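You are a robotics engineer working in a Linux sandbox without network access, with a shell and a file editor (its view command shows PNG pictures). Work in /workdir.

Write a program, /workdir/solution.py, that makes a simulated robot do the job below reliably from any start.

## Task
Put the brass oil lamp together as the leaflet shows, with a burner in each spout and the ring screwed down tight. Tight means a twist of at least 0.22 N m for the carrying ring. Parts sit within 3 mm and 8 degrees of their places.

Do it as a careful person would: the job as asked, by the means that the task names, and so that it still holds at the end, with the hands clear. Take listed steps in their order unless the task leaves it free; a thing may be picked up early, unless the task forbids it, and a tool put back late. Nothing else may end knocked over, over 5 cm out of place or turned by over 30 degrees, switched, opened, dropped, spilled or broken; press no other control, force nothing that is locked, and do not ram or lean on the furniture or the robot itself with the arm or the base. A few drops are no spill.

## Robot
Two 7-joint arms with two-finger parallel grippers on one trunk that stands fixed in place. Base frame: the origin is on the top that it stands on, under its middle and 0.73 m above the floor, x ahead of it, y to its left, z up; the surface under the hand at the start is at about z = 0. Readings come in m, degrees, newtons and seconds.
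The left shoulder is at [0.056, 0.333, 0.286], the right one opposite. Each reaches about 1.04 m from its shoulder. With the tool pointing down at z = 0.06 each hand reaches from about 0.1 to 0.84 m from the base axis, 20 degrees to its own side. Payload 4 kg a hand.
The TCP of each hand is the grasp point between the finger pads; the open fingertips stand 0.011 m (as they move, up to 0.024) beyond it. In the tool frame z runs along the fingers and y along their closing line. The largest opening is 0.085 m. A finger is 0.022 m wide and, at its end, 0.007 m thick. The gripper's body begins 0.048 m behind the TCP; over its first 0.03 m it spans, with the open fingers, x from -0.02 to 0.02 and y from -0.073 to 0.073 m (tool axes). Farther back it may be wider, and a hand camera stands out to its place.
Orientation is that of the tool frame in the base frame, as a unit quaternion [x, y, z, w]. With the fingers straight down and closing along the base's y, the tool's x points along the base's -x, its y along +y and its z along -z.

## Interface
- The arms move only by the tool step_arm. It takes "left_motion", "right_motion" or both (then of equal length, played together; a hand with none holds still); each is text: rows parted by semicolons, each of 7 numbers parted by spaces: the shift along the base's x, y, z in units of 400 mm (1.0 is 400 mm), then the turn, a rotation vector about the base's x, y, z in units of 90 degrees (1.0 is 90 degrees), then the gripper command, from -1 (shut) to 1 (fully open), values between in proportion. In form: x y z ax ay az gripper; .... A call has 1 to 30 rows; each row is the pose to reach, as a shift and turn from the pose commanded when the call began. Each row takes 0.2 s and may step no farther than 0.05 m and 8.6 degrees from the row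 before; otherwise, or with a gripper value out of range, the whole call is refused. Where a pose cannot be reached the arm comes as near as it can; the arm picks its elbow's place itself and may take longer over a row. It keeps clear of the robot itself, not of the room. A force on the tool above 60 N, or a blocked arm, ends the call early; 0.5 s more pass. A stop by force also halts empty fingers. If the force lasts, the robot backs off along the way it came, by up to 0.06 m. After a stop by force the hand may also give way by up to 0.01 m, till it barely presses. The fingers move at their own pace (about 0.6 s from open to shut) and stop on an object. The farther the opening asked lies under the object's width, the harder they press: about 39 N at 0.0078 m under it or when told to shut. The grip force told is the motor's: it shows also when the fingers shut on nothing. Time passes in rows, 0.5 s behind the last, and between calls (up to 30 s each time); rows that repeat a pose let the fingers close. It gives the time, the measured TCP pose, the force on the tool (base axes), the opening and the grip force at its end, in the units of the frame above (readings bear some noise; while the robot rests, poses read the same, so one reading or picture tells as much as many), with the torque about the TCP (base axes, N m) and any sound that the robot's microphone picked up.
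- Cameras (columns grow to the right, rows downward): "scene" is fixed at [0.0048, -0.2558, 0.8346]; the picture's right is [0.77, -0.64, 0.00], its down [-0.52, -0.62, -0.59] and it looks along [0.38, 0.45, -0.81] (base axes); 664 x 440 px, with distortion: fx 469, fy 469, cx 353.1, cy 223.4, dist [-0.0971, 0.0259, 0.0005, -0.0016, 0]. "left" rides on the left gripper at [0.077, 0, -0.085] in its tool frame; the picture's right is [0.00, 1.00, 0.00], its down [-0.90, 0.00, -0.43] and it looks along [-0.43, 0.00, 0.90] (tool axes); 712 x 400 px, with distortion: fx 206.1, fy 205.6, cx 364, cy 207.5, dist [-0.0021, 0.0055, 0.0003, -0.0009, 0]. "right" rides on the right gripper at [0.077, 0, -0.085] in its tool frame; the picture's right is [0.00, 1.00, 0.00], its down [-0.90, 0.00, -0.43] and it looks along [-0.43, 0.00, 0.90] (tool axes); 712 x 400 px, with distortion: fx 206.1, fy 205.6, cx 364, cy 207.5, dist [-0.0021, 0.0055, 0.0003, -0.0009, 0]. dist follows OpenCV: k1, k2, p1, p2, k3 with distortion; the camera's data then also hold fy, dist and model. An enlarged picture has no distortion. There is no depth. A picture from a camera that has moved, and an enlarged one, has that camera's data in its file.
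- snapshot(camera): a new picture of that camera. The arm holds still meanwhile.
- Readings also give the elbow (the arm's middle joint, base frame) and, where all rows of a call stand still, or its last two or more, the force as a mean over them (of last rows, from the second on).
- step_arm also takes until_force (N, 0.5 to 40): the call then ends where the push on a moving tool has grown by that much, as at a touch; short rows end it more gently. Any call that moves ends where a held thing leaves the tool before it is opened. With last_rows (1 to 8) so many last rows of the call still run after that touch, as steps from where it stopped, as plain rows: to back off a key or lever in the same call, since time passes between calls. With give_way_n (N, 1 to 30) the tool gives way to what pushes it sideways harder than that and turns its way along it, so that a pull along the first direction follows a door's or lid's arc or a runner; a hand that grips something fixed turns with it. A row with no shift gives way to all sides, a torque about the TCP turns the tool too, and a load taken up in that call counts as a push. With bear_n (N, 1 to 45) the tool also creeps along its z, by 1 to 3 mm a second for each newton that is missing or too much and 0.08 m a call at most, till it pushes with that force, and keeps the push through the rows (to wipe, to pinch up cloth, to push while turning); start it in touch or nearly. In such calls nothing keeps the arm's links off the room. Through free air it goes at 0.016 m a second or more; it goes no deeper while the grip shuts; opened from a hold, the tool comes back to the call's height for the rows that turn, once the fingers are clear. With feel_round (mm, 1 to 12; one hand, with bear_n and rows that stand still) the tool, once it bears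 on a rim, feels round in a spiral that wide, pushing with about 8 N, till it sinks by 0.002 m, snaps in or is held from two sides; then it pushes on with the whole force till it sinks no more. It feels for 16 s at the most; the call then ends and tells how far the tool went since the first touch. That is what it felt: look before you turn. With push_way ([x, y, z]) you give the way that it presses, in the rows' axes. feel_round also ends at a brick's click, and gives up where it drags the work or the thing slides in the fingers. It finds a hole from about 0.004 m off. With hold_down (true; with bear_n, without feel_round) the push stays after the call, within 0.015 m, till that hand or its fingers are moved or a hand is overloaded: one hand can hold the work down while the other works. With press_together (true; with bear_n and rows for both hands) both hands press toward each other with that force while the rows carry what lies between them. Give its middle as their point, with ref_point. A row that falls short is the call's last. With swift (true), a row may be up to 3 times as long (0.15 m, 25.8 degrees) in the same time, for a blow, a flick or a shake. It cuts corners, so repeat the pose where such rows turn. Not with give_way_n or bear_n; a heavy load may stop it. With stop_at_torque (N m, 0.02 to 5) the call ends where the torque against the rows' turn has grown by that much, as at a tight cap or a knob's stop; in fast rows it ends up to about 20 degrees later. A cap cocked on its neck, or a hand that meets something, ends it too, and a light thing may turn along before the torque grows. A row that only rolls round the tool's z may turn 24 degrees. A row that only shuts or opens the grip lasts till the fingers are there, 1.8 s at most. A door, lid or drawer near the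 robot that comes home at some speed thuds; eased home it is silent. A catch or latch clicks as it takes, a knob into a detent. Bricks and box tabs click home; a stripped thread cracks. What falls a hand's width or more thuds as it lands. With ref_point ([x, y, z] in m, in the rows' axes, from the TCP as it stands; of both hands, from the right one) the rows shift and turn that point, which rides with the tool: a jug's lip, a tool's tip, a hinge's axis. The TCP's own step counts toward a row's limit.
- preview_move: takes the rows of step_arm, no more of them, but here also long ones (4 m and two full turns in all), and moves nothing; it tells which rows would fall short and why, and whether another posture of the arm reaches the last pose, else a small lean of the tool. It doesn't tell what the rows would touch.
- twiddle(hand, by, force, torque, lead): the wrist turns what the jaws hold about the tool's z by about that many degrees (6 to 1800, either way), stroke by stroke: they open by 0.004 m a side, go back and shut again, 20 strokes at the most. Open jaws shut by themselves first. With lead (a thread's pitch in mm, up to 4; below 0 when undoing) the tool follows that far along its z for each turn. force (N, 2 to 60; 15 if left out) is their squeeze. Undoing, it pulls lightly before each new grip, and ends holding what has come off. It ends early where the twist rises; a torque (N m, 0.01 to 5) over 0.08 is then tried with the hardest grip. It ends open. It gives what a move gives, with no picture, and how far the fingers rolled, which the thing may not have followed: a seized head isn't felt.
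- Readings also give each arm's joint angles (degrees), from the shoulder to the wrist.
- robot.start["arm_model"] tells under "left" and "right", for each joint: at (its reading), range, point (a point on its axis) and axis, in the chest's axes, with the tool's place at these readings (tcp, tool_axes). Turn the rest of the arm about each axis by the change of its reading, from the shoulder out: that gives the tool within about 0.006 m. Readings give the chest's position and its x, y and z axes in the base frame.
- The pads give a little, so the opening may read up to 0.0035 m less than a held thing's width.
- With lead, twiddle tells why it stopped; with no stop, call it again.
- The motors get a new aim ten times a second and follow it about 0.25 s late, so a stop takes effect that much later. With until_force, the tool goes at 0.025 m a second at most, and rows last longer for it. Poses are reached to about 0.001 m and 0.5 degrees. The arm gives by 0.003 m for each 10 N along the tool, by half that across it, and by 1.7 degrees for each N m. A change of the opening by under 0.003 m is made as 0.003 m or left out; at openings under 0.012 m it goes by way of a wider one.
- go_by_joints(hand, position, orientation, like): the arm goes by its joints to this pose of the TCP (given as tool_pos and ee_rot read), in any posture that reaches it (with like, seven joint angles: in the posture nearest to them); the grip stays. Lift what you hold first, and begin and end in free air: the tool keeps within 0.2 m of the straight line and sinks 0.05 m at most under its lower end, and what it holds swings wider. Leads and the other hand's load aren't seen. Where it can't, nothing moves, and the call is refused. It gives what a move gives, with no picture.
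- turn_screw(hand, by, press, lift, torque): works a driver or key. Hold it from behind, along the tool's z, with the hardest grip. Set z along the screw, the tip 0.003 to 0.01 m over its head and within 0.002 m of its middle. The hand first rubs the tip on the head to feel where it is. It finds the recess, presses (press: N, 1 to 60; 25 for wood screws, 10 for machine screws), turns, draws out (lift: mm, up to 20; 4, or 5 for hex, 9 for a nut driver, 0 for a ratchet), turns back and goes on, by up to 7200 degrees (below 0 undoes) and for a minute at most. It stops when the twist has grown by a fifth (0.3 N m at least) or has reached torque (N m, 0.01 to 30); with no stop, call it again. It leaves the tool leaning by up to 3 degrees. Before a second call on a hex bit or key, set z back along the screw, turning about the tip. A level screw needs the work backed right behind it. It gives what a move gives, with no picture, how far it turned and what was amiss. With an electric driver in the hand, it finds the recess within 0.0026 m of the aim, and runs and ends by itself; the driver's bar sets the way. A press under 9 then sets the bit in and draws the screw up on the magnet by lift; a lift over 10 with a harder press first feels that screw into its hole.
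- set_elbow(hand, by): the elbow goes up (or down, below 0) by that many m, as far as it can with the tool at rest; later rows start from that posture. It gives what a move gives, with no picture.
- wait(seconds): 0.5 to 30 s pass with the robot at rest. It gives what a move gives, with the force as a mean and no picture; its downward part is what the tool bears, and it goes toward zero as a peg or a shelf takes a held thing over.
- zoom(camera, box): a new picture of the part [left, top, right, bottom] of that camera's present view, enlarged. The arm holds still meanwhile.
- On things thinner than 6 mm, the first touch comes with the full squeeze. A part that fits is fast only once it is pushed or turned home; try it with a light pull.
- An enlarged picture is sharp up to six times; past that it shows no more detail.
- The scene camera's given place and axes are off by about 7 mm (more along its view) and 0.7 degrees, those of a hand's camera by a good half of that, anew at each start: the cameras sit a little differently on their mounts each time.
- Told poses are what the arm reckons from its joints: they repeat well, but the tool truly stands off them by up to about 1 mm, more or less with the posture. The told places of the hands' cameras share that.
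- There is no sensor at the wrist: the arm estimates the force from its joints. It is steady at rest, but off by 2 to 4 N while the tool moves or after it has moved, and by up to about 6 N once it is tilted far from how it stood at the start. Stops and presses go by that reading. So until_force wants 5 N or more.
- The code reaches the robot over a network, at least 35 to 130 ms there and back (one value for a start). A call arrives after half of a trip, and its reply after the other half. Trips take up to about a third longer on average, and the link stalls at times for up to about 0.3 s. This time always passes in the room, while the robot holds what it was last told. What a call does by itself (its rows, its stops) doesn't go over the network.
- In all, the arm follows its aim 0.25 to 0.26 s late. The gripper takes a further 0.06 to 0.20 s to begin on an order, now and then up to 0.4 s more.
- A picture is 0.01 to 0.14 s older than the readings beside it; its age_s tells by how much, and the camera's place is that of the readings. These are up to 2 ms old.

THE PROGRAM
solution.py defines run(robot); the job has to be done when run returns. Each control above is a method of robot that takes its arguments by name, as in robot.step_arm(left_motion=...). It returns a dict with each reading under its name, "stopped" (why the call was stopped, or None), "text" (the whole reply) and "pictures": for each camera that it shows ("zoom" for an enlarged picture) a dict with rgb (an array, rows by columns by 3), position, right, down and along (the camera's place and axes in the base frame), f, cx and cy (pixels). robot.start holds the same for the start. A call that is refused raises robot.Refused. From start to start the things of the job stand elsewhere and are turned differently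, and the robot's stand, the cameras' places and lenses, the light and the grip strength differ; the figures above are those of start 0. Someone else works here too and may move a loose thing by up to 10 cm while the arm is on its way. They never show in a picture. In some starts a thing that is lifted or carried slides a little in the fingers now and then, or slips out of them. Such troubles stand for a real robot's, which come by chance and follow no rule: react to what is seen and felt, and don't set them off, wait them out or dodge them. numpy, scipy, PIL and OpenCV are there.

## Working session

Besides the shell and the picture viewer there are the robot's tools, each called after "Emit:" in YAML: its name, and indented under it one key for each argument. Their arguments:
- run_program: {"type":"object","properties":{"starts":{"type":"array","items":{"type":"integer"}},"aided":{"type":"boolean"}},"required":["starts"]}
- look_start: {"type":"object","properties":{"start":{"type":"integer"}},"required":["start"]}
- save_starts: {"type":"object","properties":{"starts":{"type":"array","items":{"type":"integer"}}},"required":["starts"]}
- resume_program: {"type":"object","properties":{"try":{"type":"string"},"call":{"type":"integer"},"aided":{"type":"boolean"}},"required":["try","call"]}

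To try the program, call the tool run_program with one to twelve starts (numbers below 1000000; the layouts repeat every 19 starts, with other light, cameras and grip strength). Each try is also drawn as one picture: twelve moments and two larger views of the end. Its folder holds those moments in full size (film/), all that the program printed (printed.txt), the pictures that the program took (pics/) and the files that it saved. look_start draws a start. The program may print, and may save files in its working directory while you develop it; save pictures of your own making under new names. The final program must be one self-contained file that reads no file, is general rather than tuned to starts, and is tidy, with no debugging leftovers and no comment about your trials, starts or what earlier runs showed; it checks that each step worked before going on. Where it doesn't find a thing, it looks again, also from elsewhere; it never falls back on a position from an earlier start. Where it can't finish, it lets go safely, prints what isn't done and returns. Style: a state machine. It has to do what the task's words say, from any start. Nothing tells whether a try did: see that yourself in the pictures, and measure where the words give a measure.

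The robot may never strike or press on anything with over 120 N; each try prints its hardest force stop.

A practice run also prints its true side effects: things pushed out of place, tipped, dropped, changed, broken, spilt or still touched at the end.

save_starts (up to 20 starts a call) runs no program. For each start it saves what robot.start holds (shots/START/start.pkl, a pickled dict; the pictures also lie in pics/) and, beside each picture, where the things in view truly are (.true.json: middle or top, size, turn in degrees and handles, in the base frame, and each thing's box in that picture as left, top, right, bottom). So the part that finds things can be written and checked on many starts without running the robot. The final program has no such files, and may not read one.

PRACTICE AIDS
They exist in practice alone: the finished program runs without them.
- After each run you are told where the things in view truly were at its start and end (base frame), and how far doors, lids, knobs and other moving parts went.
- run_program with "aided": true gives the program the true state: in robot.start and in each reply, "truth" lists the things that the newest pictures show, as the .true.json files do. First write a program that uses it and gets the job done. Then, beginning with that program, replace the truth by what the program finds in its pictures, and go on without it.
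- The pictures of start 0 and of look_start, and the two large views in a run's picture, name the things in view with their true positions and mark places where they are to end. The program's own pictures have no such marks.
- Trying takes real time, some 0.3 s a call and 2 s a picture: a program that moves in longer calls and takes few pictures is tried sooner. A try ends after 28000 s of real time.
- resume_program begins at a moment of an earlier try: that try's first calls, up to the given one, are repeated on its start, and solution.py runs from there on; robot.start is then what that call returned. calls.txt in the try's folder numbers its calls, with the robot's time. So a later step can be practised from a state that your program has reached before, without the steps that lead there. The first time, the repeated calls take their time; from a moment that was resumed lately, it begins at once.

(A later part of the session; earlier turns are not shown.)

```bash
cd /workdir && sed -n 1000,1420p final.py
```

```text
        ways = [-end[:3, 2], *turns("z", range(0, 360, 45))[:, :3, 0]]
        vias = [end] + [shifted(end, way * length) for length in (0.02, 0.045, 0.08) for way in ways]
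        return next((via for via in vias if self.is_free([end, via, pose((*via[:2, 3], max(via[2, 3], HIGH)), via[:3, :3])])), None)

    def judge(self, joints, paths, working):
        """For each path: the joints' travel, the strain on the way and over its last poses, and the joint angles."""
        trails = track(self.hand, joints, paths)
        steps = np.abs(np.diff(trails, axis=1)).max(2)
        risks = 6 * ramp(steps.max(1), 10, 30) + 9 * ramp(spare_travel(trails[:, 20:]).min(1), 10, 0)
        strains = np.where(np.isnan(risks), np.inf, risks + awkwardness(trails[:, -working:]).max(1))
        return np.nansum(steps, axis=1) / 150, strains, trails

    def keeps_clear(self, across, trail, least):
        """Whether the tool on its way across, and the forearm all the way, keep their distance."""
        away = np.linalg.norm(across[:, None, :3, 3] - across[[0, -1], :3, 3], axis=2).min(1)
        joints = linkage(self.hand, trail[20::4])[1]
        forearm = np.insert(np.linspace(joints[:, 3], joints[:, 5], 7).reshape(-1, 3), 3, 0.05, axis=1)
        return (clearance(np.eye(4)[None], forearm, self.things)[0] > 0
                and (clearance(across, self.balls, self.bodies) > np.minimum(least + 0.3 * away, 0.025)).all()
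                and clearance(across, self.balls, self.shunned).min() > -0.01)

    def by_rows(self, goal, via, onward):
        """The best route that comes down to the goal by way of via, as low as is safe; None if there is none."""
        out = self.way_up(self.start)
        shut_in, out = out is None, self.start if out is None else out
        lowest = max(out[2, 3], via[2, 3])
        legs = [([self.start] * 3, [goal] * 3)] + [
            ([self.start, out, lifted(self.hand, out, level)], [lifted(self.hand, via, level), via, goal])
            for level in np.arange(lowest, max(lowest, HIGH) + 0.03, 0.04)]
        options = [(up, across, down) for up, down in legs
                   if clearance(np.array([up[-1], down[0]]), self.balls, self.shunned).min() > 0
                   for across in crossings(self.hand, up[-1], down[0])]
        if not options:
            return None
        work = through([goal, goal, *onward], between, 4)
        paths = np.array([np.concatenate([through(up, between, 10), across, through(down, between, 10), work])
                          for up, across, down in options])
        efforts, strains, trails = self.judge(self.joints, paths, len(work))
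        costs = efforts + strains + 8 * paths[:, 70, 2, 3] + 3 * np.linalg.norm(np.diff(paths[..., :3, 3], axis=1), axis=2).sum(1)
        least = min(self.least_gap(self.start), self.least_gap(goal))
        for k in np.argsort(costs)[:np.isfinite(costs).sum()]:
            up, across, down = options[k]
            if self.keeps_clear(across[::3], trails[k], least) and (shut_in or self.is_free(up)) and self.is_free(down[::-1]):
                rows = paced(np.concatenate([up[1:2], line(up[1], up[2], 8 * MM), across]), self.step)
                aside = [] if up[1] is self.start else [*line(self.start, out, 0.02), out]
                return Route(aside + rows, self.descent(*down), strains[k])
        return None

    def ascent(self, level):
        """Rows up to that level: round whatever hangs over the hand, and turning or drawing in where the arm has to."""
        via = self.way_up(self.start)
        via = self.start if via is None else via
        inward = unit((SHOULDERS[self.hand] + (0.33, 0, 0) - via[:3, 3]) * (1, 1, 0))
        tops = [pose(top[:3, 3] + inward * drawn) @ turn("z", yaw) @ pose(axes=top[:3, :3])
                for top in righted(via, level)[::2] for yaw in (0, -45, 45, -90, 90) for drawn in (0, 0.08, 0.16)]
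        legs = [[self.start, via, shifted(via, UP * share * (level - via[2, 3])), top] for share in (0.01, 0.5) for top in tops]
        efforts, strains, _ = self.judge(self.joints, np.array([through(leg, between, 12) for leg in legs]), 1)
        costs = 3 * efforts + np.minimum(strains, 1000)
        leg = next((legs[k] for k in np.argsort(costs) if self.is_free(legs[k][1:])), legs[0])
        return [*line(self.start, via, 0.02), *paced([via, *through(leg[1:], line, 8 * MM)], self.step)]

    def descent(self, top, via, goal):
        rows = list(line(top, via, min(self.step, 0.04))) if top[2, 3] > via[2, 3] + 5 * MM else []
        return rows if via is goal else [*rows, via, *line(via, goal, 0.02)]

    def from_above(self, goal, via, onward):
        """A pose high above the goal, the posture there that leads down best, and the strain that this leads to."""
        top, work = lifted(self.hand, via, max(via[2, 3], HIGH)), through([goal, goal, *onward], between, 4)
        (joints,), (strains,) = postures(self.hand, top[None])
        path = np.concatenate([through([top, via, goal], between, 20), work])
        efforts, ends, _ = self.judge(joints, np.broadcast_to(path, (len(joints), *path.shape)), len(work))
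        costs = efforts + ends + 0.3 * strains + np.abs(joints - self.joints).max(1) / 300
        return top, joints[costs.argmin()], ends[costs.argmin()]


class Hand:
    """The gripper and what it holds, as they block the view of the hand's own camera."""

    def __init__(self, tool, width):
        balls = gripper_balls(width)
        balls = balls[balls[:, 2] > -0.07]
        self.middles, self.radii = carry(tool, balls[:, :3]), balls[:, 3] + 1.3 * MM

    def hides(self, points, eye):
        sight, middles = points - eye, self.middles - eye
        length = np.linalg.norm(sight, axis=1, keepdims=True)
        along = sight / length @ middles.T
        return ((np.square(middles).sum(1) - along ** 2 < self.radii ** 2) & (along < length + self.radii)).any(1)


class Arm:
    """One arm with its gripper and camera."""

    def __init__(self, cell, hand):
        self.cell, self.hand = cell, hand
        self.side = 1 if hand == "left" else -1
        self.opening = WIDEST
        self.held, self.held_width = None, 0.0
        self.mount, self.cast, self.calibrated = np.eye(4), None, False
        self.bias = np.zeros(3)
        self.setbacks = []

    def reading(self, name):
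        return np.array(self.cell.readings[f"{self.hand}_{name}"])

    @property
    def tool(self):
        return pose(self.reading("tool_pos") + self.bias, Rotation.from_quat(self.reading("ee_rot")).as_matrix())

    @property
    def width(self):
        return float(self.reading("width"))

    @property
    def load(self):
        """The held part where it is now."""
        return Body(self.held.model, self.tool @ self.held.pose)

    def balls(self):
        own = gripper_balls(self.width)
        return own if self.held is None else np.concatenate([own, balls_of(self.held)])

    def limbs(self):
        tool = self.tool
        joints = [SHOULDERS[self.hand], self.reading("elbow"), carry(tool, -WRIST * UP), tool[:3, 3]]
        return [Body(LIMB, pose(a, least_turn(UP, b - a))) for a, b in zip(joints, joints[1:])]

    def obstacles(self):
        return self.cell.obstacles() + [limb for arm in self.cell.arms.values() if arm is not self for limb in arm.limbs()]

    def reluctance(self, tools):
        """Cost of working at these poses: with the idle arm, far across the table, or where it went wrong before."""
        places = tools[..., :3, 3]
        span = np.linalg.norm((places - SHOULDERS[self.hand])[..., :2], axis=-1)
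        costs = 0.75 * (self is not self.cell.active) + 8 * ramp(-self.side * places[..., 1], 0.1, 0.35) + 20 * ramp(span, 0.58, 0.68)
        for tool in self.setbacks:
            alike = (tools * tool)[..., :3, :3].sum((-1, -2))
            costs = costs + 6 * ramp(alike, 1.5, 2.7) * ramp(np.linalg.norm(places - tool[:3, 3], axis=-1), 0.06, 0.03)
        return costs

    def follow(self, tools, **guards):
        """Plays the poses as rows; tells why they ended early, if they did."""
        grip, tools = 2 * self.opening / WIDEST - 1, through([self.tool, *tools], line, LONG_STEP + MM)
        for first in range(0, len(tools), 30):
            start, part = self.tool, tools[first:first + 30]
            rows = [[*(tool - start)[:3, 3] / 0.4,
                     *Rotation.from_matrix(tool[:3, :3] @ start[:3, :3].T).as_rotvec(degrees=True) / 90, grip]
                    for tool in part]
            text = "; ".join(" ".join(f"{value:.5f}" for value in row) for row in rows)
            stopped = self.cell.call("step_arm", **{f"{self.hand}_motion": text}, **guards)["stopped"]
            if self.held is not None and ("left the tool" in (stopped or "") or self.width < 0.5 * self.held_width - 2 * MM):
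                self.held = None
                raise Trouble(f"a part slipped out of the {self.hand} hand")
            length, angle = apart(self.tool, part[-1])
            if stopped or angle > 3 or (length > 4 * MM and "bear_n" not in guards):
                return stopped or FELL_SHORT
        return None

    def slide(self, goal, step=0.02, **guards):
        return self.follow(line(self.tool, goal, step), **guards)

    def move(self, goal, step=0.02):
        """Goes straight through free air and comes to rest."""
        stopped = self.follow([*line(self.tool, goal, step), *[goal] * SETTLE])
        if stopped:
            raise Trouble(f"the {self.hand} arm did not arrive: {stopped}")

    def home_in(self, goal):
        """Like move, and again while that leaves it off to one side."""
        for _ in range(3):
            self.move(goal, 0.01)
            if np.linalg.norm((self.tool - goal)[:2, 3]) < 0.3 * MM:
                break

    def nudge(self, shift, spin):
        """Shifts the commanded pose, and turns it about the vertical through the held part."""
        axis = pose(self.load.pose[:3, 3])
        self.follow(between(self.tool, shifted(axis @ turn("z", spin) @ inverse(axis) @ self.tool, shift), 2))

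    def back_out(self, distance):
        start = self.tool
        self.follow([start @ pose((0, 0, -distance * share)) for share in (0.05, 0.13, 0.27, 0.47, 0.7, 0.9, 1, 1, 1, 1)])

    @property
    def wrist(self):
        """The last joint's angle about the tool's z."""
        return self.reading("joint angles")[6] * JOINT_SIGNS[self.hand][6]

    def set_opening(self, opening):
        self.opening = float(np.clip(opening, 0, WIDEST))
        self.follow([self.tool] * 2)

    def rise(self, level=HIGH):
        if self.tool[2, 3] < level - 0.01:
            self.follow(Router(self).ascent(level))

    def jump(self, goal, like):
        """Goes by the joints, high above everything, into the given posture."""
        self.rise()
        if self.tool[2, 3] > HIGH - 0.05:
            with suppress(self.cell.robot.Refused):
                self.cell.call("go_by_joints", hand=self.hand, position=goal[:3, 3].tolist(), like=like.tolist(),
                               orientation=Rotation.from_matrix(goal[:3, :3]).as_quat().tolist())

    def route_to(self, goal, onward, afresh):
        """Plans the way.  Where rows alone lead to a bad posture, or with afresh, the arm takes a better one first."""
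        router = Router(self)
        via = router.way_up(goal)
        if via is None:
            raise NoRoute(f"no free way down for the {self.hand} arm")
        route = None if afresh else router.by_rows(goal, via, onward)
        excess = (route.strain if route else np.inf) - (5 if self.held else 0.8 if len(onward) else 2)
        if excess > 0:
            top, like, strain = router.from_above(goal, via, onward)
            if strain < excess and router.is_free([goal, via, top]):
                self.jump(top, like)
                route = Router(self).by_rows(goal, via, onward)
        if route is None:
            raise NoRoute(f"no free route for the {self.hand} arm")
        return route

    def travel(self, goal, onward=()):
        """Goes to the goal, in a posture that suits the poses that come after it, and looks before it goes down."""
        for afresh in (False, True):
            route = self.route_to(goal, onward, afresh)
            stopped = self.follow(route.across + ([] if route.down else [goal] * SETTLE))
            if route.down and not stopped:
                self.cell.check_surroundings(self, goal)
                stopped = self.follow(route.down + [goal] * SETTLE)
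            if stopped != FELL_SHORT:
                break
        if stopped:
            raise Trouble(f"the {self.hand} arm did not arrive: {stopped}")

    def travel_to_any(self, goals, costs):
        """Goes to the cheapest and easiest of these poses that is free."""
        joints, strain = postures(self.hand, goals)
        costs = costs + (strain + np.abs(joints - self.reading("joint angles"))[..., 3:].sum(-1) / 80).min(1)
        balls, obstacles = self.balls(), self.obstacles()
        for k in np.argsort(costs)[:np.isfinite(costs).sum()]:
            if clearance(goals[k][None], balls, obstacles)[0] > 0.02:
                with suppress(NoRoute):
                    return self.travel(goals[k])
        raise NoRoute(f"no free pose for the {self.hand} arm")

    def _zoom(self, box):
        return self.cell.call("zoom", camera=self.hand, box=[int(side) for side in box])["pictures"]["zoom"]

    def _view(self, picture, doubt):
        self.cast = self.cast or table_hue(picture["rgb"])
        view = View(picture, self.mount, self.cast, doubt)
        view.tool, view.blockers = self.tool, [Hand(self.tool, self.width)] + ([self.load] if self.held else [])
        return view

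    def learn_bias(self, views):
        """Finds the constant by which the tool's readings differ from where its camera says it is."""
        slopes = np.concatenate([np.c_[np.eye(3), view.tool[:3, :3]] for view in views])
        misses = np.concatenate([(view.told - view.tool @ LENS)[:3, 3] for view in views])
        self.bias = self.bias + np.linalg.lstsq(slopes, misses, rcond=0.05)[0][:3]

    def share_seen(self, tool, points):
        """How many of the points the camera would see with the tool at that pose."""
        camera = tool @ LENS
        local = carry(inverse(camera), points)
        seen = (np.abs(local[:, :2]) * PICTURE_FOCUS < local[:, 2:] * 0.4 * PICTURE_SIZE).all(1)
        for blocker in (Hand(tool, self.width), Body(self.held.model, tool @ self.held.pose), *self.cell.lamp()):
            if seen.any():
                seen[seen] = ~blocker.hides(points[seen], camera[:3, 3])
        return seen.mean()

    def look(self, point, radius, doubt=0.2 * MM):
        """Enlarged picture of what lies within the radius of the point."""
        local = carry(inverse(self.tool @ LENS @ self.mount), point)
        depth = max(local[2], 0.02)
        half = np.clip(PICTURE_FOCUS * radius * np.linalg.norm(local) / depth ** 2, 30, 198) * np.array([1.78, 1])
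        middle = np.clip(PICTURE_CENTRE + PICTURE_FOCUS * local[:2] / depth, half, PICTURE_SIZE - half)
        return self._view(self._zoom([*middle - half, *middle + half]), doubt)

    def glance(self):
        """The camera's whole picture."""
        return self._view(self._zoom([0, 0, *PICTURE_SIZE]), 2 * MM)

    def panorama(self):
        """What the camera sees ahead of the fingers, enlarged nearly three times."""
        tiles = [self._zoom((left, top, left + 242, top + 136)) for left in (125, 361) for top in (0, 130)]
        whole = dict(tiles[0], rgb=np.zeros((776, 1400, 3), np.uint8))
        for tile in tiles:
            ratio = whole["f"] / tile["f"]
            warp = np.array([[ratio, 0, whole["cx"] - ratio * tile["cx"]], [0, ratio, whole["cy"] - ratio * tile["cy"]]])
            cv2.warpAffine(tile["rgb"], warp, (1400, 776), whole["rgb"], cv2.INTER_LINEAR, cv2.BORDER_TRANSPARENT)
        return self._view(whole, 1.2 * MM)

    def look_anew(self, body, earlier=()):
        """Close view of the body, from another direction than the earlier views."""
        distance = 0.16 + 1.3 * body.model.radius
        sights = unit(np.array([(side, -0.3, 1) for side in (-0.42, 0, 0.42)]))
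        goals = np.array([pose(body.middle) @ pointing(heading, lean, roll) @ pose(-carry(LENS, sight * distance))
                          for heading in range(0, 360, 30) for lean, roll in ((0, 0), (25, 0), (25, 180), (45, 0))
                          for sight in sights])
        eyes, points = (goals @ LENS)[:, :3, 3], carry(body.pose, body.model.sparse)
        hidden = [np.any([other.hides(eyes, point) for other in self.cell.obstacles(body)], axis=0)
                  for point in points[::1 + len(points) // 12]]
        alike = sum(ramp(unit(eyes - body.middle) @ unit(view.eye - body.middle), 0.75, 0.99) for view in earlier)
        costs = 2 * ramp(-goals[:, 2, 2], 0.9, 0.7) + 7 * alike + 15 * np.mean(hidden, axis=0)
        self.travel_to_any(goals, costs + self.cell.rng.random(len(goals)))
        return self.look(body.middle, body.model.radius + 0.012, 0.4 * MM)


# ---------------------------------------------------------------- choosing a grip

PLAY = 7 * MM
RELEASE = 5 * MM
STAND_OFF = 0.07
LIFT = {FONT: 0.035, BURNER: 0.021, DOME: 0.035, SHADE: 0.035, RING: 0.035}
SLIDE = 9 * MM


@dataclass
class Hold:
    """A stretch of a part that the pads can squeeze (mm): its ends, the closing direction and the width.

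    With straight, the fingers have to come along the part's axis.
    """
    start: tuple
    end: tuple
    across: tuple
    width: float
    cost: float = 0.0
    straight: bool = False

    @property
    def middle(self):
        return np.add(self.start, self.end) * MM / 2

    def grips(self, tilt, flip, depth, side):
        """Tool poses in the part's frame, with the stretch's middle that deep between the pads and that far aside."""
        across = unit(np.array(self.across, float))
        down = np.array([1.0, 0.0, 0.0]) if across[2] else -UP
        frame = pose(self.middle, np.c_[np.cross(across, down), across, down])
        grips = frame @ turns("y", tilt) @ turns("z", 180 * flip)
        grips[:, :3, 3] += side[:, None] * grips[:, :3, 0] + (depth[:, None] - fingertip(self.width * MM)) * grips[:, :3, 2]
        return grips

    def covered(self, grips):
        """Share of the stretch that lies well between the pads."""
        points = (np.linspace(self.start, self.end, 9) * MM - grips[:, None, :3, 3]) @ grips[:, :3, :3]
        depth = fingertip(self.width * MM) - points[..., 2]
        return ramp(np.minimum(np.minimum(depth, 0.037 - depth), 0.011 - np.abs(points[..., 0])), 0, 4 * MM).mean(1)


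HOLDS = {
    FONT: [Hold((0, 0, 14), (0, 0, 31), (1, 1, 0), 52)],
    BURNER: [Hold((0, 0, 15), (0, 0, 26), (0, 1, 0), 16), Hold((0, 0, 17), (0, 0, 17), (0, 0, 1), 34, 3)],
    DOME: [Hold((0, 0, 20), (0, 0, 33), (0, 1, 0), 24), Hold((-6, 0, 20), (6, 0, 20), (0, 0, 1), 40, 3)],
    SHADE: [Hold((0, 0, 4), (0, 0, 24), (0, 1, 0), 26), Hold((63.6, 0, 27), (63.6, 0, 43), (1, 0, 0), 2, 2),
            Hold((0, -8, 12), (0, 8, 12), (0, 0, 1), 24, 3)],
    RING: [Hold((0, -4, 42), (0, 4, 42), (1, 0, 0), 44), Hold((0, -4, 32), (0, 4, 32), (0, 0, 1), 64, 3),
           Hold((0, 0, 6), (0, 0, 19), (1, 0, 0), 19, 3), Hold((0, 0, 46), (0, 0, 63), (0, 1, 0), 8, 3)],
}
SCREW_HOLD = Hold((0, 0, 46), (0, 0, 63), (0, 1, 0), 8, straight=True)


def spins(angles, folds):
    """Turns about z by the nearest angles at which a thing with so many folds repeats."""
    return turns("z", np.round(angles * folds / 360) * 360 / folds if folds else angles)


@dataclass
class Seat:
    """Where a part is to go.  entry: how far above that it first meets its guide.

    folds: at how many turns about the vertical it may sit (0: at any).  hover: how far above the entry it is aimed.
    """
    pose: np.ndarray
    entry: float = 0.0
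    folds: int = 0
    hover: float = 0.025

    def spun(self, angles):
        return pose(self.pose[:3, 3]) @ spins(angles, self.folds) @ pose(axes=self.pose[:3, :3])


@dataclass
class Plan:
    """How to move a part: by which hand, from where and to where.

    grip and pinch are the tool's pose and the spot where the pads bear, in the part's frame.
    width is the part's there, and play the room on either side as the fingers come.
    """
    cost: float
    hand: str
    width: float
    play: float
    grip: np.ndarray
    pinch: np.ndarray
    origin: np.ndarray
    seat: Seat


def wary_balls(width, rough, caution):
    """The gripper, swollen the more the farther from its tips.  With rough, only its outermost corners."""
    width = min(width, WIDEST)
    balls = gripper_balls(width).copy()
    balls[:, 3] += 0.05 * caution * (fingertip(width) - balls[:, 2])
    if not rough:
        return balls
    ways = unit(np.array([(x, y, z) for x in (-1, 1) for y in (-1, 1) for z in (-1, 0.5, 1.2, 5)]))
    tips = (balls[:, 3] < 2 * MM) & (np.abs(balls[:, 0]) > 9 * MM)
    return balls[np.union1d((ways @ balls[:, :3].T + balls[:, 3]).argmax(1), np.flatnonzero(tips))]


def gap(tools, width, bodies, rough=False, caution=1.0):
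    """How near the gripper comes to anything at this opening."""
    return clearance(tools, wary_balls(width, rough, caution), bodies, 6 * MM)


def gap_at_seat(tools, width, seat, bodies):
    """The same on the way down to a seat and, opened, on the way back."""
    rises = [*np.arange(seat.entry + seat.hover, 0, -0.022), 0]
    return np.min([gap(tools @ pose((0, 0, -back)), width + 2 * RELEASE, bodies) for back in (0, 0.025, 0.06)]
                  + [gap(pose(UP * rise) @ tools, width, bodies) for rise in rises], axis=0)
```

```bash
cd /workdir && sed -n 1420,1870p final.py
```

```text
                  + [gap(pose(UP * rise) @ tools, width, bodies) for rise in rises], axis=0)


def gap_cost(gaps):
    return 5 * ramp(gaps, 4.5 * MM, 0) ** 2 + 30 * np.sqrt(np.maximum(1 - gaps / MM, 0))


class GripSearch:
    """Random search for a grip by one hold that suits both the part's present place and its seat.

    A candidate is a row of tilt, flip, depth, side, the spin at the part and the spin at the seat.
    caution scales the margins that the gripper keeps on its way to the part.
    """

    def __init__(self, part, hold, seat, others, arms, caution):
        self.part, self.hold, self.seat, self.arms, self.caution = part, hold, seat, arms, caution
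        self.width, self.play = hold.width * MM, PLAY * caution
        self.others = [body for body in others if body is not part]

    def poses(self, rows):
        """The grips before and after their spin, and the part at its seat."""
        bare = self.hold.grips(*rows[:, :4].T)
        return bare, spins(rows[:, 4], self.part.model.folds) @ bare, self.seat.spun(rows[:, 5])

    def gaps(self, picks, places, rough):
        """How near the gripper comes to anything, at the part and at the seat."""
        shut, wide = self.width, self.width + 2 * self.play
        checks = [(picks, wide, self.others), (picks, shut, self.others), (picks, shut + 2 * min(RELEASE, self.play), [self.part])]
        if not rough:
            checks += [(picks @ pose((0, 0, -back)), wide, [*self.others, self.part]) for back in (0.025, 0.06)]
            checks += [(pose(UP * rise) @ picks, shut, self.others) for rise in LIFT[self.part.model] * np.array([0.5, 1])]
        at_seat = gap(places, shut, self.others, rough) if rough else gap_at_seat(places, shut, self.seat, self.others)
        return np.array([np.min([gap(*check, rough, self.caution) for check in checks], axis=0), at_seat])

    def costs(self, rows, rough):
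        """Cost of each candidate for each hand.  A good grip would still hold if the part slid down a little."""
        bare, grips, seats = self.poses(rows)
        ends = np.array([self.part.pose @ grips, seats @ grips])
        leans, covered = np.degrees(np.arccos(np.clip(-ends[:, :, 2, 2], -1, 1))), self.hold.covered(bare)
        bare[:, :3, 3] += SLIDE * np.einsum("nij,nj->ni", bare[:, :3, :3], ends[1, :, 2, :3])
        reserve, gaps = self.hold.covered(bare), self.gaps(*ends, rough)
        costs = (self.hold.cost + 12 * (1 - covered) ** 2 + 60 * ramp(covered, 0.4, 0) + 2 * (1 - reserve) + (rows[:, 3] / 0.011) ** 2
                 + 1.5 * ramp(-ends[1, :, 2, 0], 0.3, 0.9) + (np.square(leans / 60) + 30 * ramp(leans, 86, 110)).sum(0)
                 + gap_cost(gaps).sum(0))
        if rough:
            return costs[None]
        return np.array([costs + (arm.reluctance(ends) + np.minimum(strain_along(hand, ends[:, :, None]).min(-1), 30)).sum(0)
                         for hand, arm in self.arms.items()])

    def evolve(self, rows, keeps, rough, rng):
        """Keeps the best of several kinds and varies them, a few times over; gives rows and costs, the best first."""
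        steps = [0, 0, 3 * MM, 0, 25, 50] if self.hold.straight else [10, 0, 3 * MM, 3 * MM, 25, 50]
        costs = self.costs(rows, rough).min(0)
        for keep, spread in zip(keeps, np.geomspace(1, 0.3, len(keeps))):
            kinds = np.c_[rows[:, 0] // 45, rows[:, 1], rows[:, 4:] % 360 // 90]
            order = varied_best(-costs, kinds, 4)[:keep]
            young = np.repeat(rows[order], 6, axis=0)
            young += rng.normal(size=young.shape) * (rng.random(young.shape) < 0.5) * spread * steps
            rows, costs = np.concatenate([rows[order], young]), np.r_[costs[order], self.costs(young, rough).min(0)]
        order = varied_best(-costs, np.c_[rows[:, 1], rows[:, [0, 4, 5]] % 360 // (15, 45, 45)], 4)
        return rows[order], costs[order]

    def best(self, limit, rng):
        """The best plan, if it costs less than the limit."""
        rows = rng.uniform([-180, 0, 0, -0.01, 0, 0], [180, 2, 0.02, 0.01, 360, 360], (4000, 6))
        rows[:, 1] //= 1
        rows[:, [0, 3]] *= not self.hold.straight
        rows, costs = self.evolve(rows, (200, 200, 200, 200, 200), True, rng)
        if costs[0] > limit + 3:
            return None
        rows, costs = self.evolve(rows[:200], (24, 18, 12, 8, 5), False, rng)
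        _, (grip,), (seat,) = self.poses(rows[:1])
        hand = HANDS[self.costs(rows[:1], False).argmin()]
        pinch = carry(spins(rows[:1, 4], self.part.model.folds)[0], self.hold.middle)
        plan = Plan(costs[0], hand, self.width, self.play, grip, pinch, self.part.pose, replace(self.seat, pose=seat))
        return plan if plan.cost < limit else None


def plan_move(part, holds, seats, others, arms, limit, caution, rng):
    """A cheap way to bring the part to one of the seats, or None if all cost more than the limit."""
    best = None
    for hold in holds:
        for seat in seats:
            if best is None or best.cost > hold.cost + 9:
                best = GripSearch(part, hold, seat, others, arms, caution).best(best.cost if best else limit, rng) or best
    return best


def ranked_seats(arm, seats, others, wrist=None):
    """The seats, each at a few spins that suit the part as it is held, with their costs; the best first.

    wrist: the angle that the last joint should be near.
    """
    options = []
    for rank, seat in enumerate(seats):
        angles = np.arange(0, 360, 360 / (seat.folds or 48))
        poses = seat.spun(angles)
        tools = poses @ inverse(arm.held.pose)
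        strain = strain_along(arm.hand, np.stack([pose(UP * (seat.entry + 0.03)) @ tools, tools], 1))
        joints = postures(arm.hand, tools)[0]
        if wrist is not None:
            strain = strain + np.abs(joints[..., 6] * JOINT_SIGNS[arm.hand][6] - wrist) / 15
        costs = (strain + np.abs(joints - arm.reading("joint angles"))[..., 3:].sum(-1) / 120).min(1) + 0.4 * rank
        costs += gap_cost(gap_at_seat(tools, max(arm.held_width, 0), seat, others) + MM)
        options += [(replace(seat, pose=poses[k]), costs[k]) for k in varied_best(-costs, angles[:, None] // 45, 30)[:3]]
    return sorted(options, key=lambda option: option[1])


# ---------------------------------------------------------------- the work place

LEAFLET_ORDER = [FONT, BURNER, BURNER, BURNER, BURNER, DOME, SHADE, RING]
SEARCH_ORDER = [FONT, SHADE, DOME, RING, FONT, SHADE, BURNER]
STATIONS = np.array([(0.33, 0.33), (0.39, 0.11)])
TABLE_HALF = 0.59
ALOFT = 0.08
SIGHTING = leeway((3, 3, 1.5), (0.5, 0.5, 5))
SEAT_SLACK = leeway((1, 1, 1), (0.3, 0.3, 8))
LEANING = turns("z", range(0, 360, 45)) @ pose((-2 * MM, 0, 4.4 * MM)) @ turn("y", 22)


class Cell:
    """The robot, and all that is known to stand on the table."""

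    def __init__(self, robot):
        self.robot, self.readings = robot, dict(robot.start)
        self.arms = {hand: Arm(self, hand) for hand in HANDS}
        self.active = None
        self.rng = np.random.default_rng(0)
        self.surveys = 0
        self.furniture, self.blank = [], np.zeros((80, 420), bool)
        self.foot = None
        self.mounted = []
        self.loose = []
        self.doubted = []
        self.handled = set()

    def call(self, name, **arguments):
        self.readings.update(getattr(self.robot, name)(**arguments))
        return self.readings

    def lamp(self):
        return [self.foot, *self.mounted] if self.foot else []

    def on_lamp(self, model):
        return [body for body in self.mounted if body.model is model]

    def unmounted(self):
        return [model for k, model in enumerate(LEAFLET_ORDER) if LEAFLET_ORDER[:k].count(model) >= len(self.on_lamp(model))]

    def in_line(self, shade, degrees):
        return abs((yaw_of(shade.pose) - yaw_of(self.mounted[0].pose) + 45) % 90 - 45) < degrees

    def height_over_seat(self, part):
        return (part.pose - self.foot.pose)[2, 3] - STACK[part.model][0]

    def things(self, *without):
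        return [body for body in (*self.furniture, *self.lamp(), *self.loose) if body not in without]

    def obstacles(self, *without):
        return [MAST, *PEDESTALS, *([] if self.furniture else [ANYTHING]), *self.things(*without)]

    def round_the_lamp(self):
        """The room where the lamp might stand if someone has pushed it."""
        top = 0.276 if self.on_lamp(RING) else 0.236 if self.on_lamp(SHADE) else 0.226
        return [Body(ROOM, pose((*self.foot.pose[:2, 3], top)))] if self.foot else []

    def seats(self, model, *without):
        """The free places on the lamp for such a part."""
        height, entry = STACK[model]
        if model is BURNER:
            spouts = [self.mounted[0].pose @ quarter @ pose((SPOUT_REACH, 0, height)) for quarter in QUARTERS]
            burners = [body for body in self.things(*without) if body.model is BURNER]
            return [Seat(spout, entry, hover=0.012 if self.on_lamp(SHADE) else Seat.hover) for spout in spouts
                    if all(apart(spout, burner.pose)[0] > 0.02 for burner in burners)]
        axes = self.mounted[0].pose[:3, :3] if model is SHADE else None
        return [Seat(pose(self.foot.pose[:3, 3] + UP * height, axes), entry, 4 if model is SHADE else 0)]

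    def free_spots(self, part):
        """Places on the bare table, well in from its ends and with room around them; the handiest first."""
        across = self.furniture[0].pose[1, 3] + np.linspace(-1, 1, 47) * (TABLE_HALF - 0.13)
        spots = np.array([(x, y, 0.01) for x in np.arange(0.16, 0.5, 0.02) for y in across if abs(y) < 0.57])
        room, headroom = (np.min([body.distance(spots + UP * height) for body in self.obstacles(part)], axis=0) - part.model.radius
                          for height in (0, 0.13))
        reach = np.min([np.abs(np.linalg.norm((spots - shoulder)[:, :2], axis=1) - 0.37) for shoulder in SHOULDERS.values()], axis=0)
        scores = np.minimum(room, 0.06) + 0.3 * np.minimum(headroom, 0.12) - 0.3 * reach - 0.03 * np.linalg.norm(spots - part.middle, axis=1)
        order = varied_best(scores, (spots / 0.15).round(), 0.03)
        return [spots[k] * (1, 1, 0) for k in order if room[k] > 0.015][:4]

    def table_seats(self, part, tilt):
        """Free places on the table for the part, with its axis tilted by so many degrees."""
        resting = Body(part.model, turn("y", tilt) @ turn("z", np.degrees(np.arctan2(part.pose[2, 1], -part.pose[2, 0]))))
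        under = np.r_[resting.middle[:2], resting.lowest]
        return [Seat(shifted(resting.pose, spot - under)) for spot in self.free_spots(part)]

    # ---- sharing the table between the arms

    def park(self, arm):
        arm.travel(shifted(pointing(180 + 45 * arm.side), (0.3, 0.62 * arm.side, 0.38)))

    def park_both(self):
        for arm in self.arms.values():
            arm.rise(0.38)
        for arm in sorted(self.arms.values(), key=lambda arm: -abs(arm.tool[1, 3])):
            self.park(arm)
        self.active = None

    def use(self, hand):
        """One arm works at a time; the other waits beside the table."""
        arm = self.arms[hand]
        if self.active not in (None, arm):
            self.park(self.active)
        self.active = arm
        return arm

    def use_for(self, body):
        """The arm on the body's side; in the middle, the one that is at work."""
        side = body.middle[1] + (0.07 * self.active.side if self.active else 0)
        return self.use("left" if side > 0 else "right")

    # ---- keeping track of things

    def check_surroundings(self, arm, goal):
        """Before a hand goes down: the lamp must still be in place, and so must the parts that an empty hand will be among."""
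        low = arm.held is None and clearance(goal[None], arm.balls(), [], 1)[0] < 0.1
        near = [body for body in self.loose if low and np.linalg.norm((body.middle - goal[:3, 3])[:2]) < 0.2]
        glance = arm.glance()
        for body in self.lamp()[:2] + near:
            others = self.obstacles(body)
            if body not in self.doubted and brass_share([glance], body, others) < 0.55:
                share = brass_share([arm.look(body.middle, body.model.radius + 0.03)], body, others, 4 * MM)
                if share < 0.45:
                    self.doubted.append(body)
                    raise Trouble(f"the {body.model.name} has been moved")

    def refit(self, body, views, slack, frame=None):
        """How the body has to be moved to match the views, of which the last is new."""
        others = self.things(body)
        views = [view for view in views if visible_edges(view, body, others)[3].sum() > 30] or views
        seen, agrees = fit_pose(views[-1:], body, 3 * MM, np.minimum(slack, leeway(2, 3)), others, frame)
        if agrees < LOST:
            raise Trouble(f"the {body.model.name} is not where it was")
        new, both = fit_pose(views, seen, 2 * MM, slack, others, frame)
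        return new.pose @ inverse(body.pose)

    def follow_part(self, part, views):
        change = self.refit(part, views, LOOSE)
        if not part.model.folds:
            axes = least_turn(part.pose[:3, 2], change[:3, :3] @ part.pose[:3, 2])
            change = pose(carry(change, part.middle), axes) @ pose(-part.middle)
        part.pose = change @ part.pose

    def follow_lamp(self, body, views, spot, slack=SIGHTING):
        """Shifts and turns the lamp so that this body of it matches the views best at the spot; gives that change."""
        change = self.refit(body, views, slack, pose(spot))
        change = pose(carry(change, spot)) @ turn("z", yaw_of(change) * bool(body.model.folds)) @ pose(-spot)
        for moved in self.lamp():
            moved.pose = change @ moved.pose
        return change

    def close_views(self, arm, body, count, earlier=()):
        views = list(earlier)
        for _ in range(count):
            views.append(arm.look_anew(body, views))
        return views

    def inspect(self, part):
        """Measures a loose part closely from several sides, and gives the views."""
        arm, views = self.use_for(part), []
        others = self.things(part)
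        for count, enough in ((2, SURE), (1, FAIR)):
            views = self.close_views(arm, part, count, views)
            fits = [fit_pose(views, part, 4 * MM, others=others)]
            if fits[0][1] < SURE:
                brass = [body for body in others if body.model.stuff == "brass"]
                fits.append(best_match(part.model, Evidence(views, "brass", brass), others, self.rng, around(part, 0.05)))
            body, agrees = max(fits, key=lambda fit: fit[1])
            if agrees > 0.45:
                part.pose = body.pose
            if agrees > enough:
                return views
        self.loose.remove(part)
        raise Trouble(f"the {part.model.name} is not where it was")

    def calibrate(self, arm):
        """Looks at the foot from all round, which tells how the hand's camera sits."""
        views = self.close_views(arm, self.foot, 6)
        for view in views:
            view.doubt = 0.2 * MM
        foot, agrees = fit_pose(views, self.foot, 12 * MM, ON_TABLE, self.mounted, sway=leeway(6, 0.5))
        if agrees < SURE:
            raise Trouble("the foot is not where it was")
        arm.mount, arm.calibrated, self.foot.pose = views[0].mount, True, foot.pose
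        arm.learn_bias(views)

    def find_foot(self, views):
        foot, agrees = fit_pose(views, self.foot, 3 * MM, others=self.mounted) if self.foot else (None, 0)
        if agrees < FAIR:
            foot = find(FOOT, views, [], self.rng)
        elif misfit(foot, self.foot) < 2 * MM:
            return
        if foot is None:
            raise Trouble("the foot is not to be seen")
        for body in self.mounted:
            body.pose = shifted(body.pose, (foot.pose - self.foot.pose)[:3, 3])
        self.foot = foot

    def find_lamp(self, arm):
        """A short search for the lamp alone, by a hand that holds a part."""
        views, spot = [], self.foot.pose[:2, 3]
        for side in (arm.side, -arm.side):
            arm.travel(shifted(pointing(180), (*spot + (-0.03, 0.08 * side), HIGH - 0.03)))
            views.append(arm.panorama())
        self.find_foot(views)
        for font in self.on_lamp(FONT):
            guesses = [Body(FONT, font.pose @ turn("z", spin)) for spin in sorted(range(-40, 41, 10), key=abs)]
            seen = best_fit(views, guesses, 4 * MM, SEAT_SLACK, [self.foot], enough=0.75)[0]
            change = font.pose @ turn("z", yaw_of(seen.pose) - yaw_of(font.pose)) @ inverse(font.pose)
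            for body in self.mounted:
                body.pose = change @ body.pose

    def find_furniture(self, views):
        if self.furniture and all(fit_pose(views, body, 3 * MM, others=self.things(body))[1] > 0.5 for body in self.furniture):
            return
        found = []
        for model in (LEAFLET, BURNER_BOARD, PEGGED_BOARD):
            body = find(model, views, found + (self.lamp() if model is LEAFLET else []), self.rng)
            if body is None:
                raise Trouble(f"the {model.name} is not to be seen")
            found.append(Body(model, shifted(body.pose, -UP * body.pose[2, 3])))
        facing = [board.pose @ turn("z", 0 if board.pose[:3, 0] @ found[0].pose[:3, 0] > 0 else 180) for board in found[1:]]
        facing.sort(key=lambda frame: frame[:3, 3] @ found[0].pose[:3, 1])
        self.furniture = [found[0], Body(BURNER_BOARD, facing[0]), Body(PEGGED_BOARD, facing[1])]

    def find_loose(self, views):
        """Keeps the loose parts that are still in place and searches for the rest."""
        fits = [fit_pose(views, body, 2 * MM, leeway(2, 3), self.things(body)) for body in self.loose]
        self.loose = [body for body, (_, agrees) in zip(self.loose, fits) if agrees > 0.7 or body.lowest > ALOFT]
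        leaflet = self.furniture[0]
        mark_blank(views, leaflet, self.blank)
        table = np.array([(0, -TABLE_HALF), (leaflet.pose[0, 3] + 0.1, TABLE_HALF)]) + (0, leaflet.pose[1, 3])
        for model in SEARCH_ORDER:
            for _ in range(self.unmounted().count(model) - sum(body.model is model for body in self.loose)):
                body = find(model, views, [leaflet, *self.lamp(), *self.loose], self.rng, table)
                self.loose += [body] if body else []

    def read_seat(self, views, model, seat, before):
        """Notes whether such a part is on the seat.  One that sits askew counts as loose."""
        others = self.lamp() + [body for body in before if body.model is not model and body.model in self.unmounted()]
        guesses = [body for body in before if body.model is model and model.folds]
        guesses += [Body(model, shifted(seat.pose, UP * rise) @ turn("z", spin)) for rise in ((0, 4 * MM) if model is RING else [0])
                    for spin in (np.arange(0, 360 / model.folds, 12) if model.folds else [0])]
        body, agrees = best_fit(views, guesses, 4 * MM, SEAT_SLACK, others, enough=0.75)
        brass = brass_share(views, body, others)
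        if model is BURNER and agrees < SURE and not brass < 0.5:
            leaning, better = best_fit(views, [Body(model, seat.pose @ lean) for lean in LEANING], 2 * MM, leeway(1, 4), others)
            if better > max(agrees + 0.05, FAIR) and tilt_of(leaning.pose) > 10:
                self.loose.append(leaning)
                return
        if np.nanmean([agrees, brass]) > 0.65:
            self.mounted.append(body)

    def read_lamp(self, arm):
        """Sees which of the kinds of part that have been handled sit on the foot, in the leaflet's order."""
        before, views = self.mounted, self.close_views(arm, self.foot, 3)
        self.follow_lamp(self.foot, views, self.foot.middle)
        self.mounted, self.loose = [], [body for body in self.loose if body.lowest < ALOFT]
        for model in dict.fromkeys(LEAFLET_ORDER):
            for seat in self.seats(model) if model in self.handled else []:
                self.read_seat(views, model, seat, before)
            if model is not BURNER and not self.on_lamp(model):
                break
        for shade in self.on_lamp(SHADE):
            if not self.on_lamp(RING) and not self.in_line(shade, 4):
                self.mounted.remove(shade)
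                self.loose.append(shade)

    def survey(self):
        """Looks over the whole table with both hands, each time from somewhat other places."""
        stations = STATIONS + self.rng.uniform(-1, 1, STATIONS.shape) * min(0.03 * self.surveys, 0.07)
        self.surveys += 1
        views = []
        for arm in sorted(self.arms.values(), key=lambda arm: arm is not self.active):
            self.use(arm.hand).rise()
            own = []
            for x, y in stations:
                arm.travel(shifted(pointing(180), (x, y * arm.side, HIGH)))
                own.append(arm.panorama())
            views += own
            self.find_foot(views)
            if not arm.calibrated:
                self.calibrate(arm)
                for view in own:
                    view.remount(arm.mount)
        self.find_furniture(views)
        if self.handled:
            self.read_lamp(self.active)
        self.find_loose(views)


# ---------------------------------------------------------------- the job

TOUCH = 7.0
MOST_SLIDE = 15 * MM
PRELOAD, SINK = 1.5 * MM, 0.7 * MM
STAR = [np.eye(4)] + [pose(carry(turn("z", 153 * k), (reach * MM, 0, 0))) for k, reach in enumerate(np.linspace(2.3, 5, 12))]
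STROKES = [np.zeros(3), *through(STAR, line, 2.4 * MM)[:, :3, 3]]
MOST_TROUBLES, MOST_STEPS = 14, 400
EASY, HARD = 12, 28
RING_OPENING, RING_PINCH, RIM = 0.056, 5.5 * MM, 7.6 * MM
PITCH = 1.25 * MM
FREE_TURN, MOST_TURN = 1380, 2900
TIGHT = 0.22


class State(Enum):
    CLEAR, SURVEY, CHOOSE, PLAN, PICK, AIM, INSERT, RELEASE, TAKE_RING, SCREW, TIGHTEN, CHECK, RECOVER, SET_DOWN, GIVE_UP, DONE = range(16)


class Job:
    """The state machine.  Each state is the method of its name, which gives the next state or raises Trouble."""

    def __init__(self, robot):
        self.cell = Cell(robot)
        self.arm = self.part = self.move = None
        self.views = []
        self.onto_lamp = self.tight = False
        self.troubles, self.tries, self.detours, self.dead_ends = [], 0, 0, 0
        self.ring_turned, self.twists = 0.0, [0.0] * 3

    def run(self):
        state, steps = State.CLEAR, 0
        while state is not State.DONE:
            steps += 1
            if steps > MOST_STEPS or len(self.troubles) >= MOST_TROUBLES:
                state = State.GIVE_UP
            try:
                state = getattr(self, state.name.lower())()
            except self.mishaps as trouble:
                self.troubles.append(f"{state.name.lower()}: {trouble}")
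                state = State.RECOVER

    @property
    def mishaps(self):
        """What can end a state early: a failed check, a refused call, a fit that has no solution."""
        return Trouble, self.cell.robot.Refused, ValueError

    @property
    def holding(self):
        return self.arm is not None and self.arm.held is not None

    @property
```

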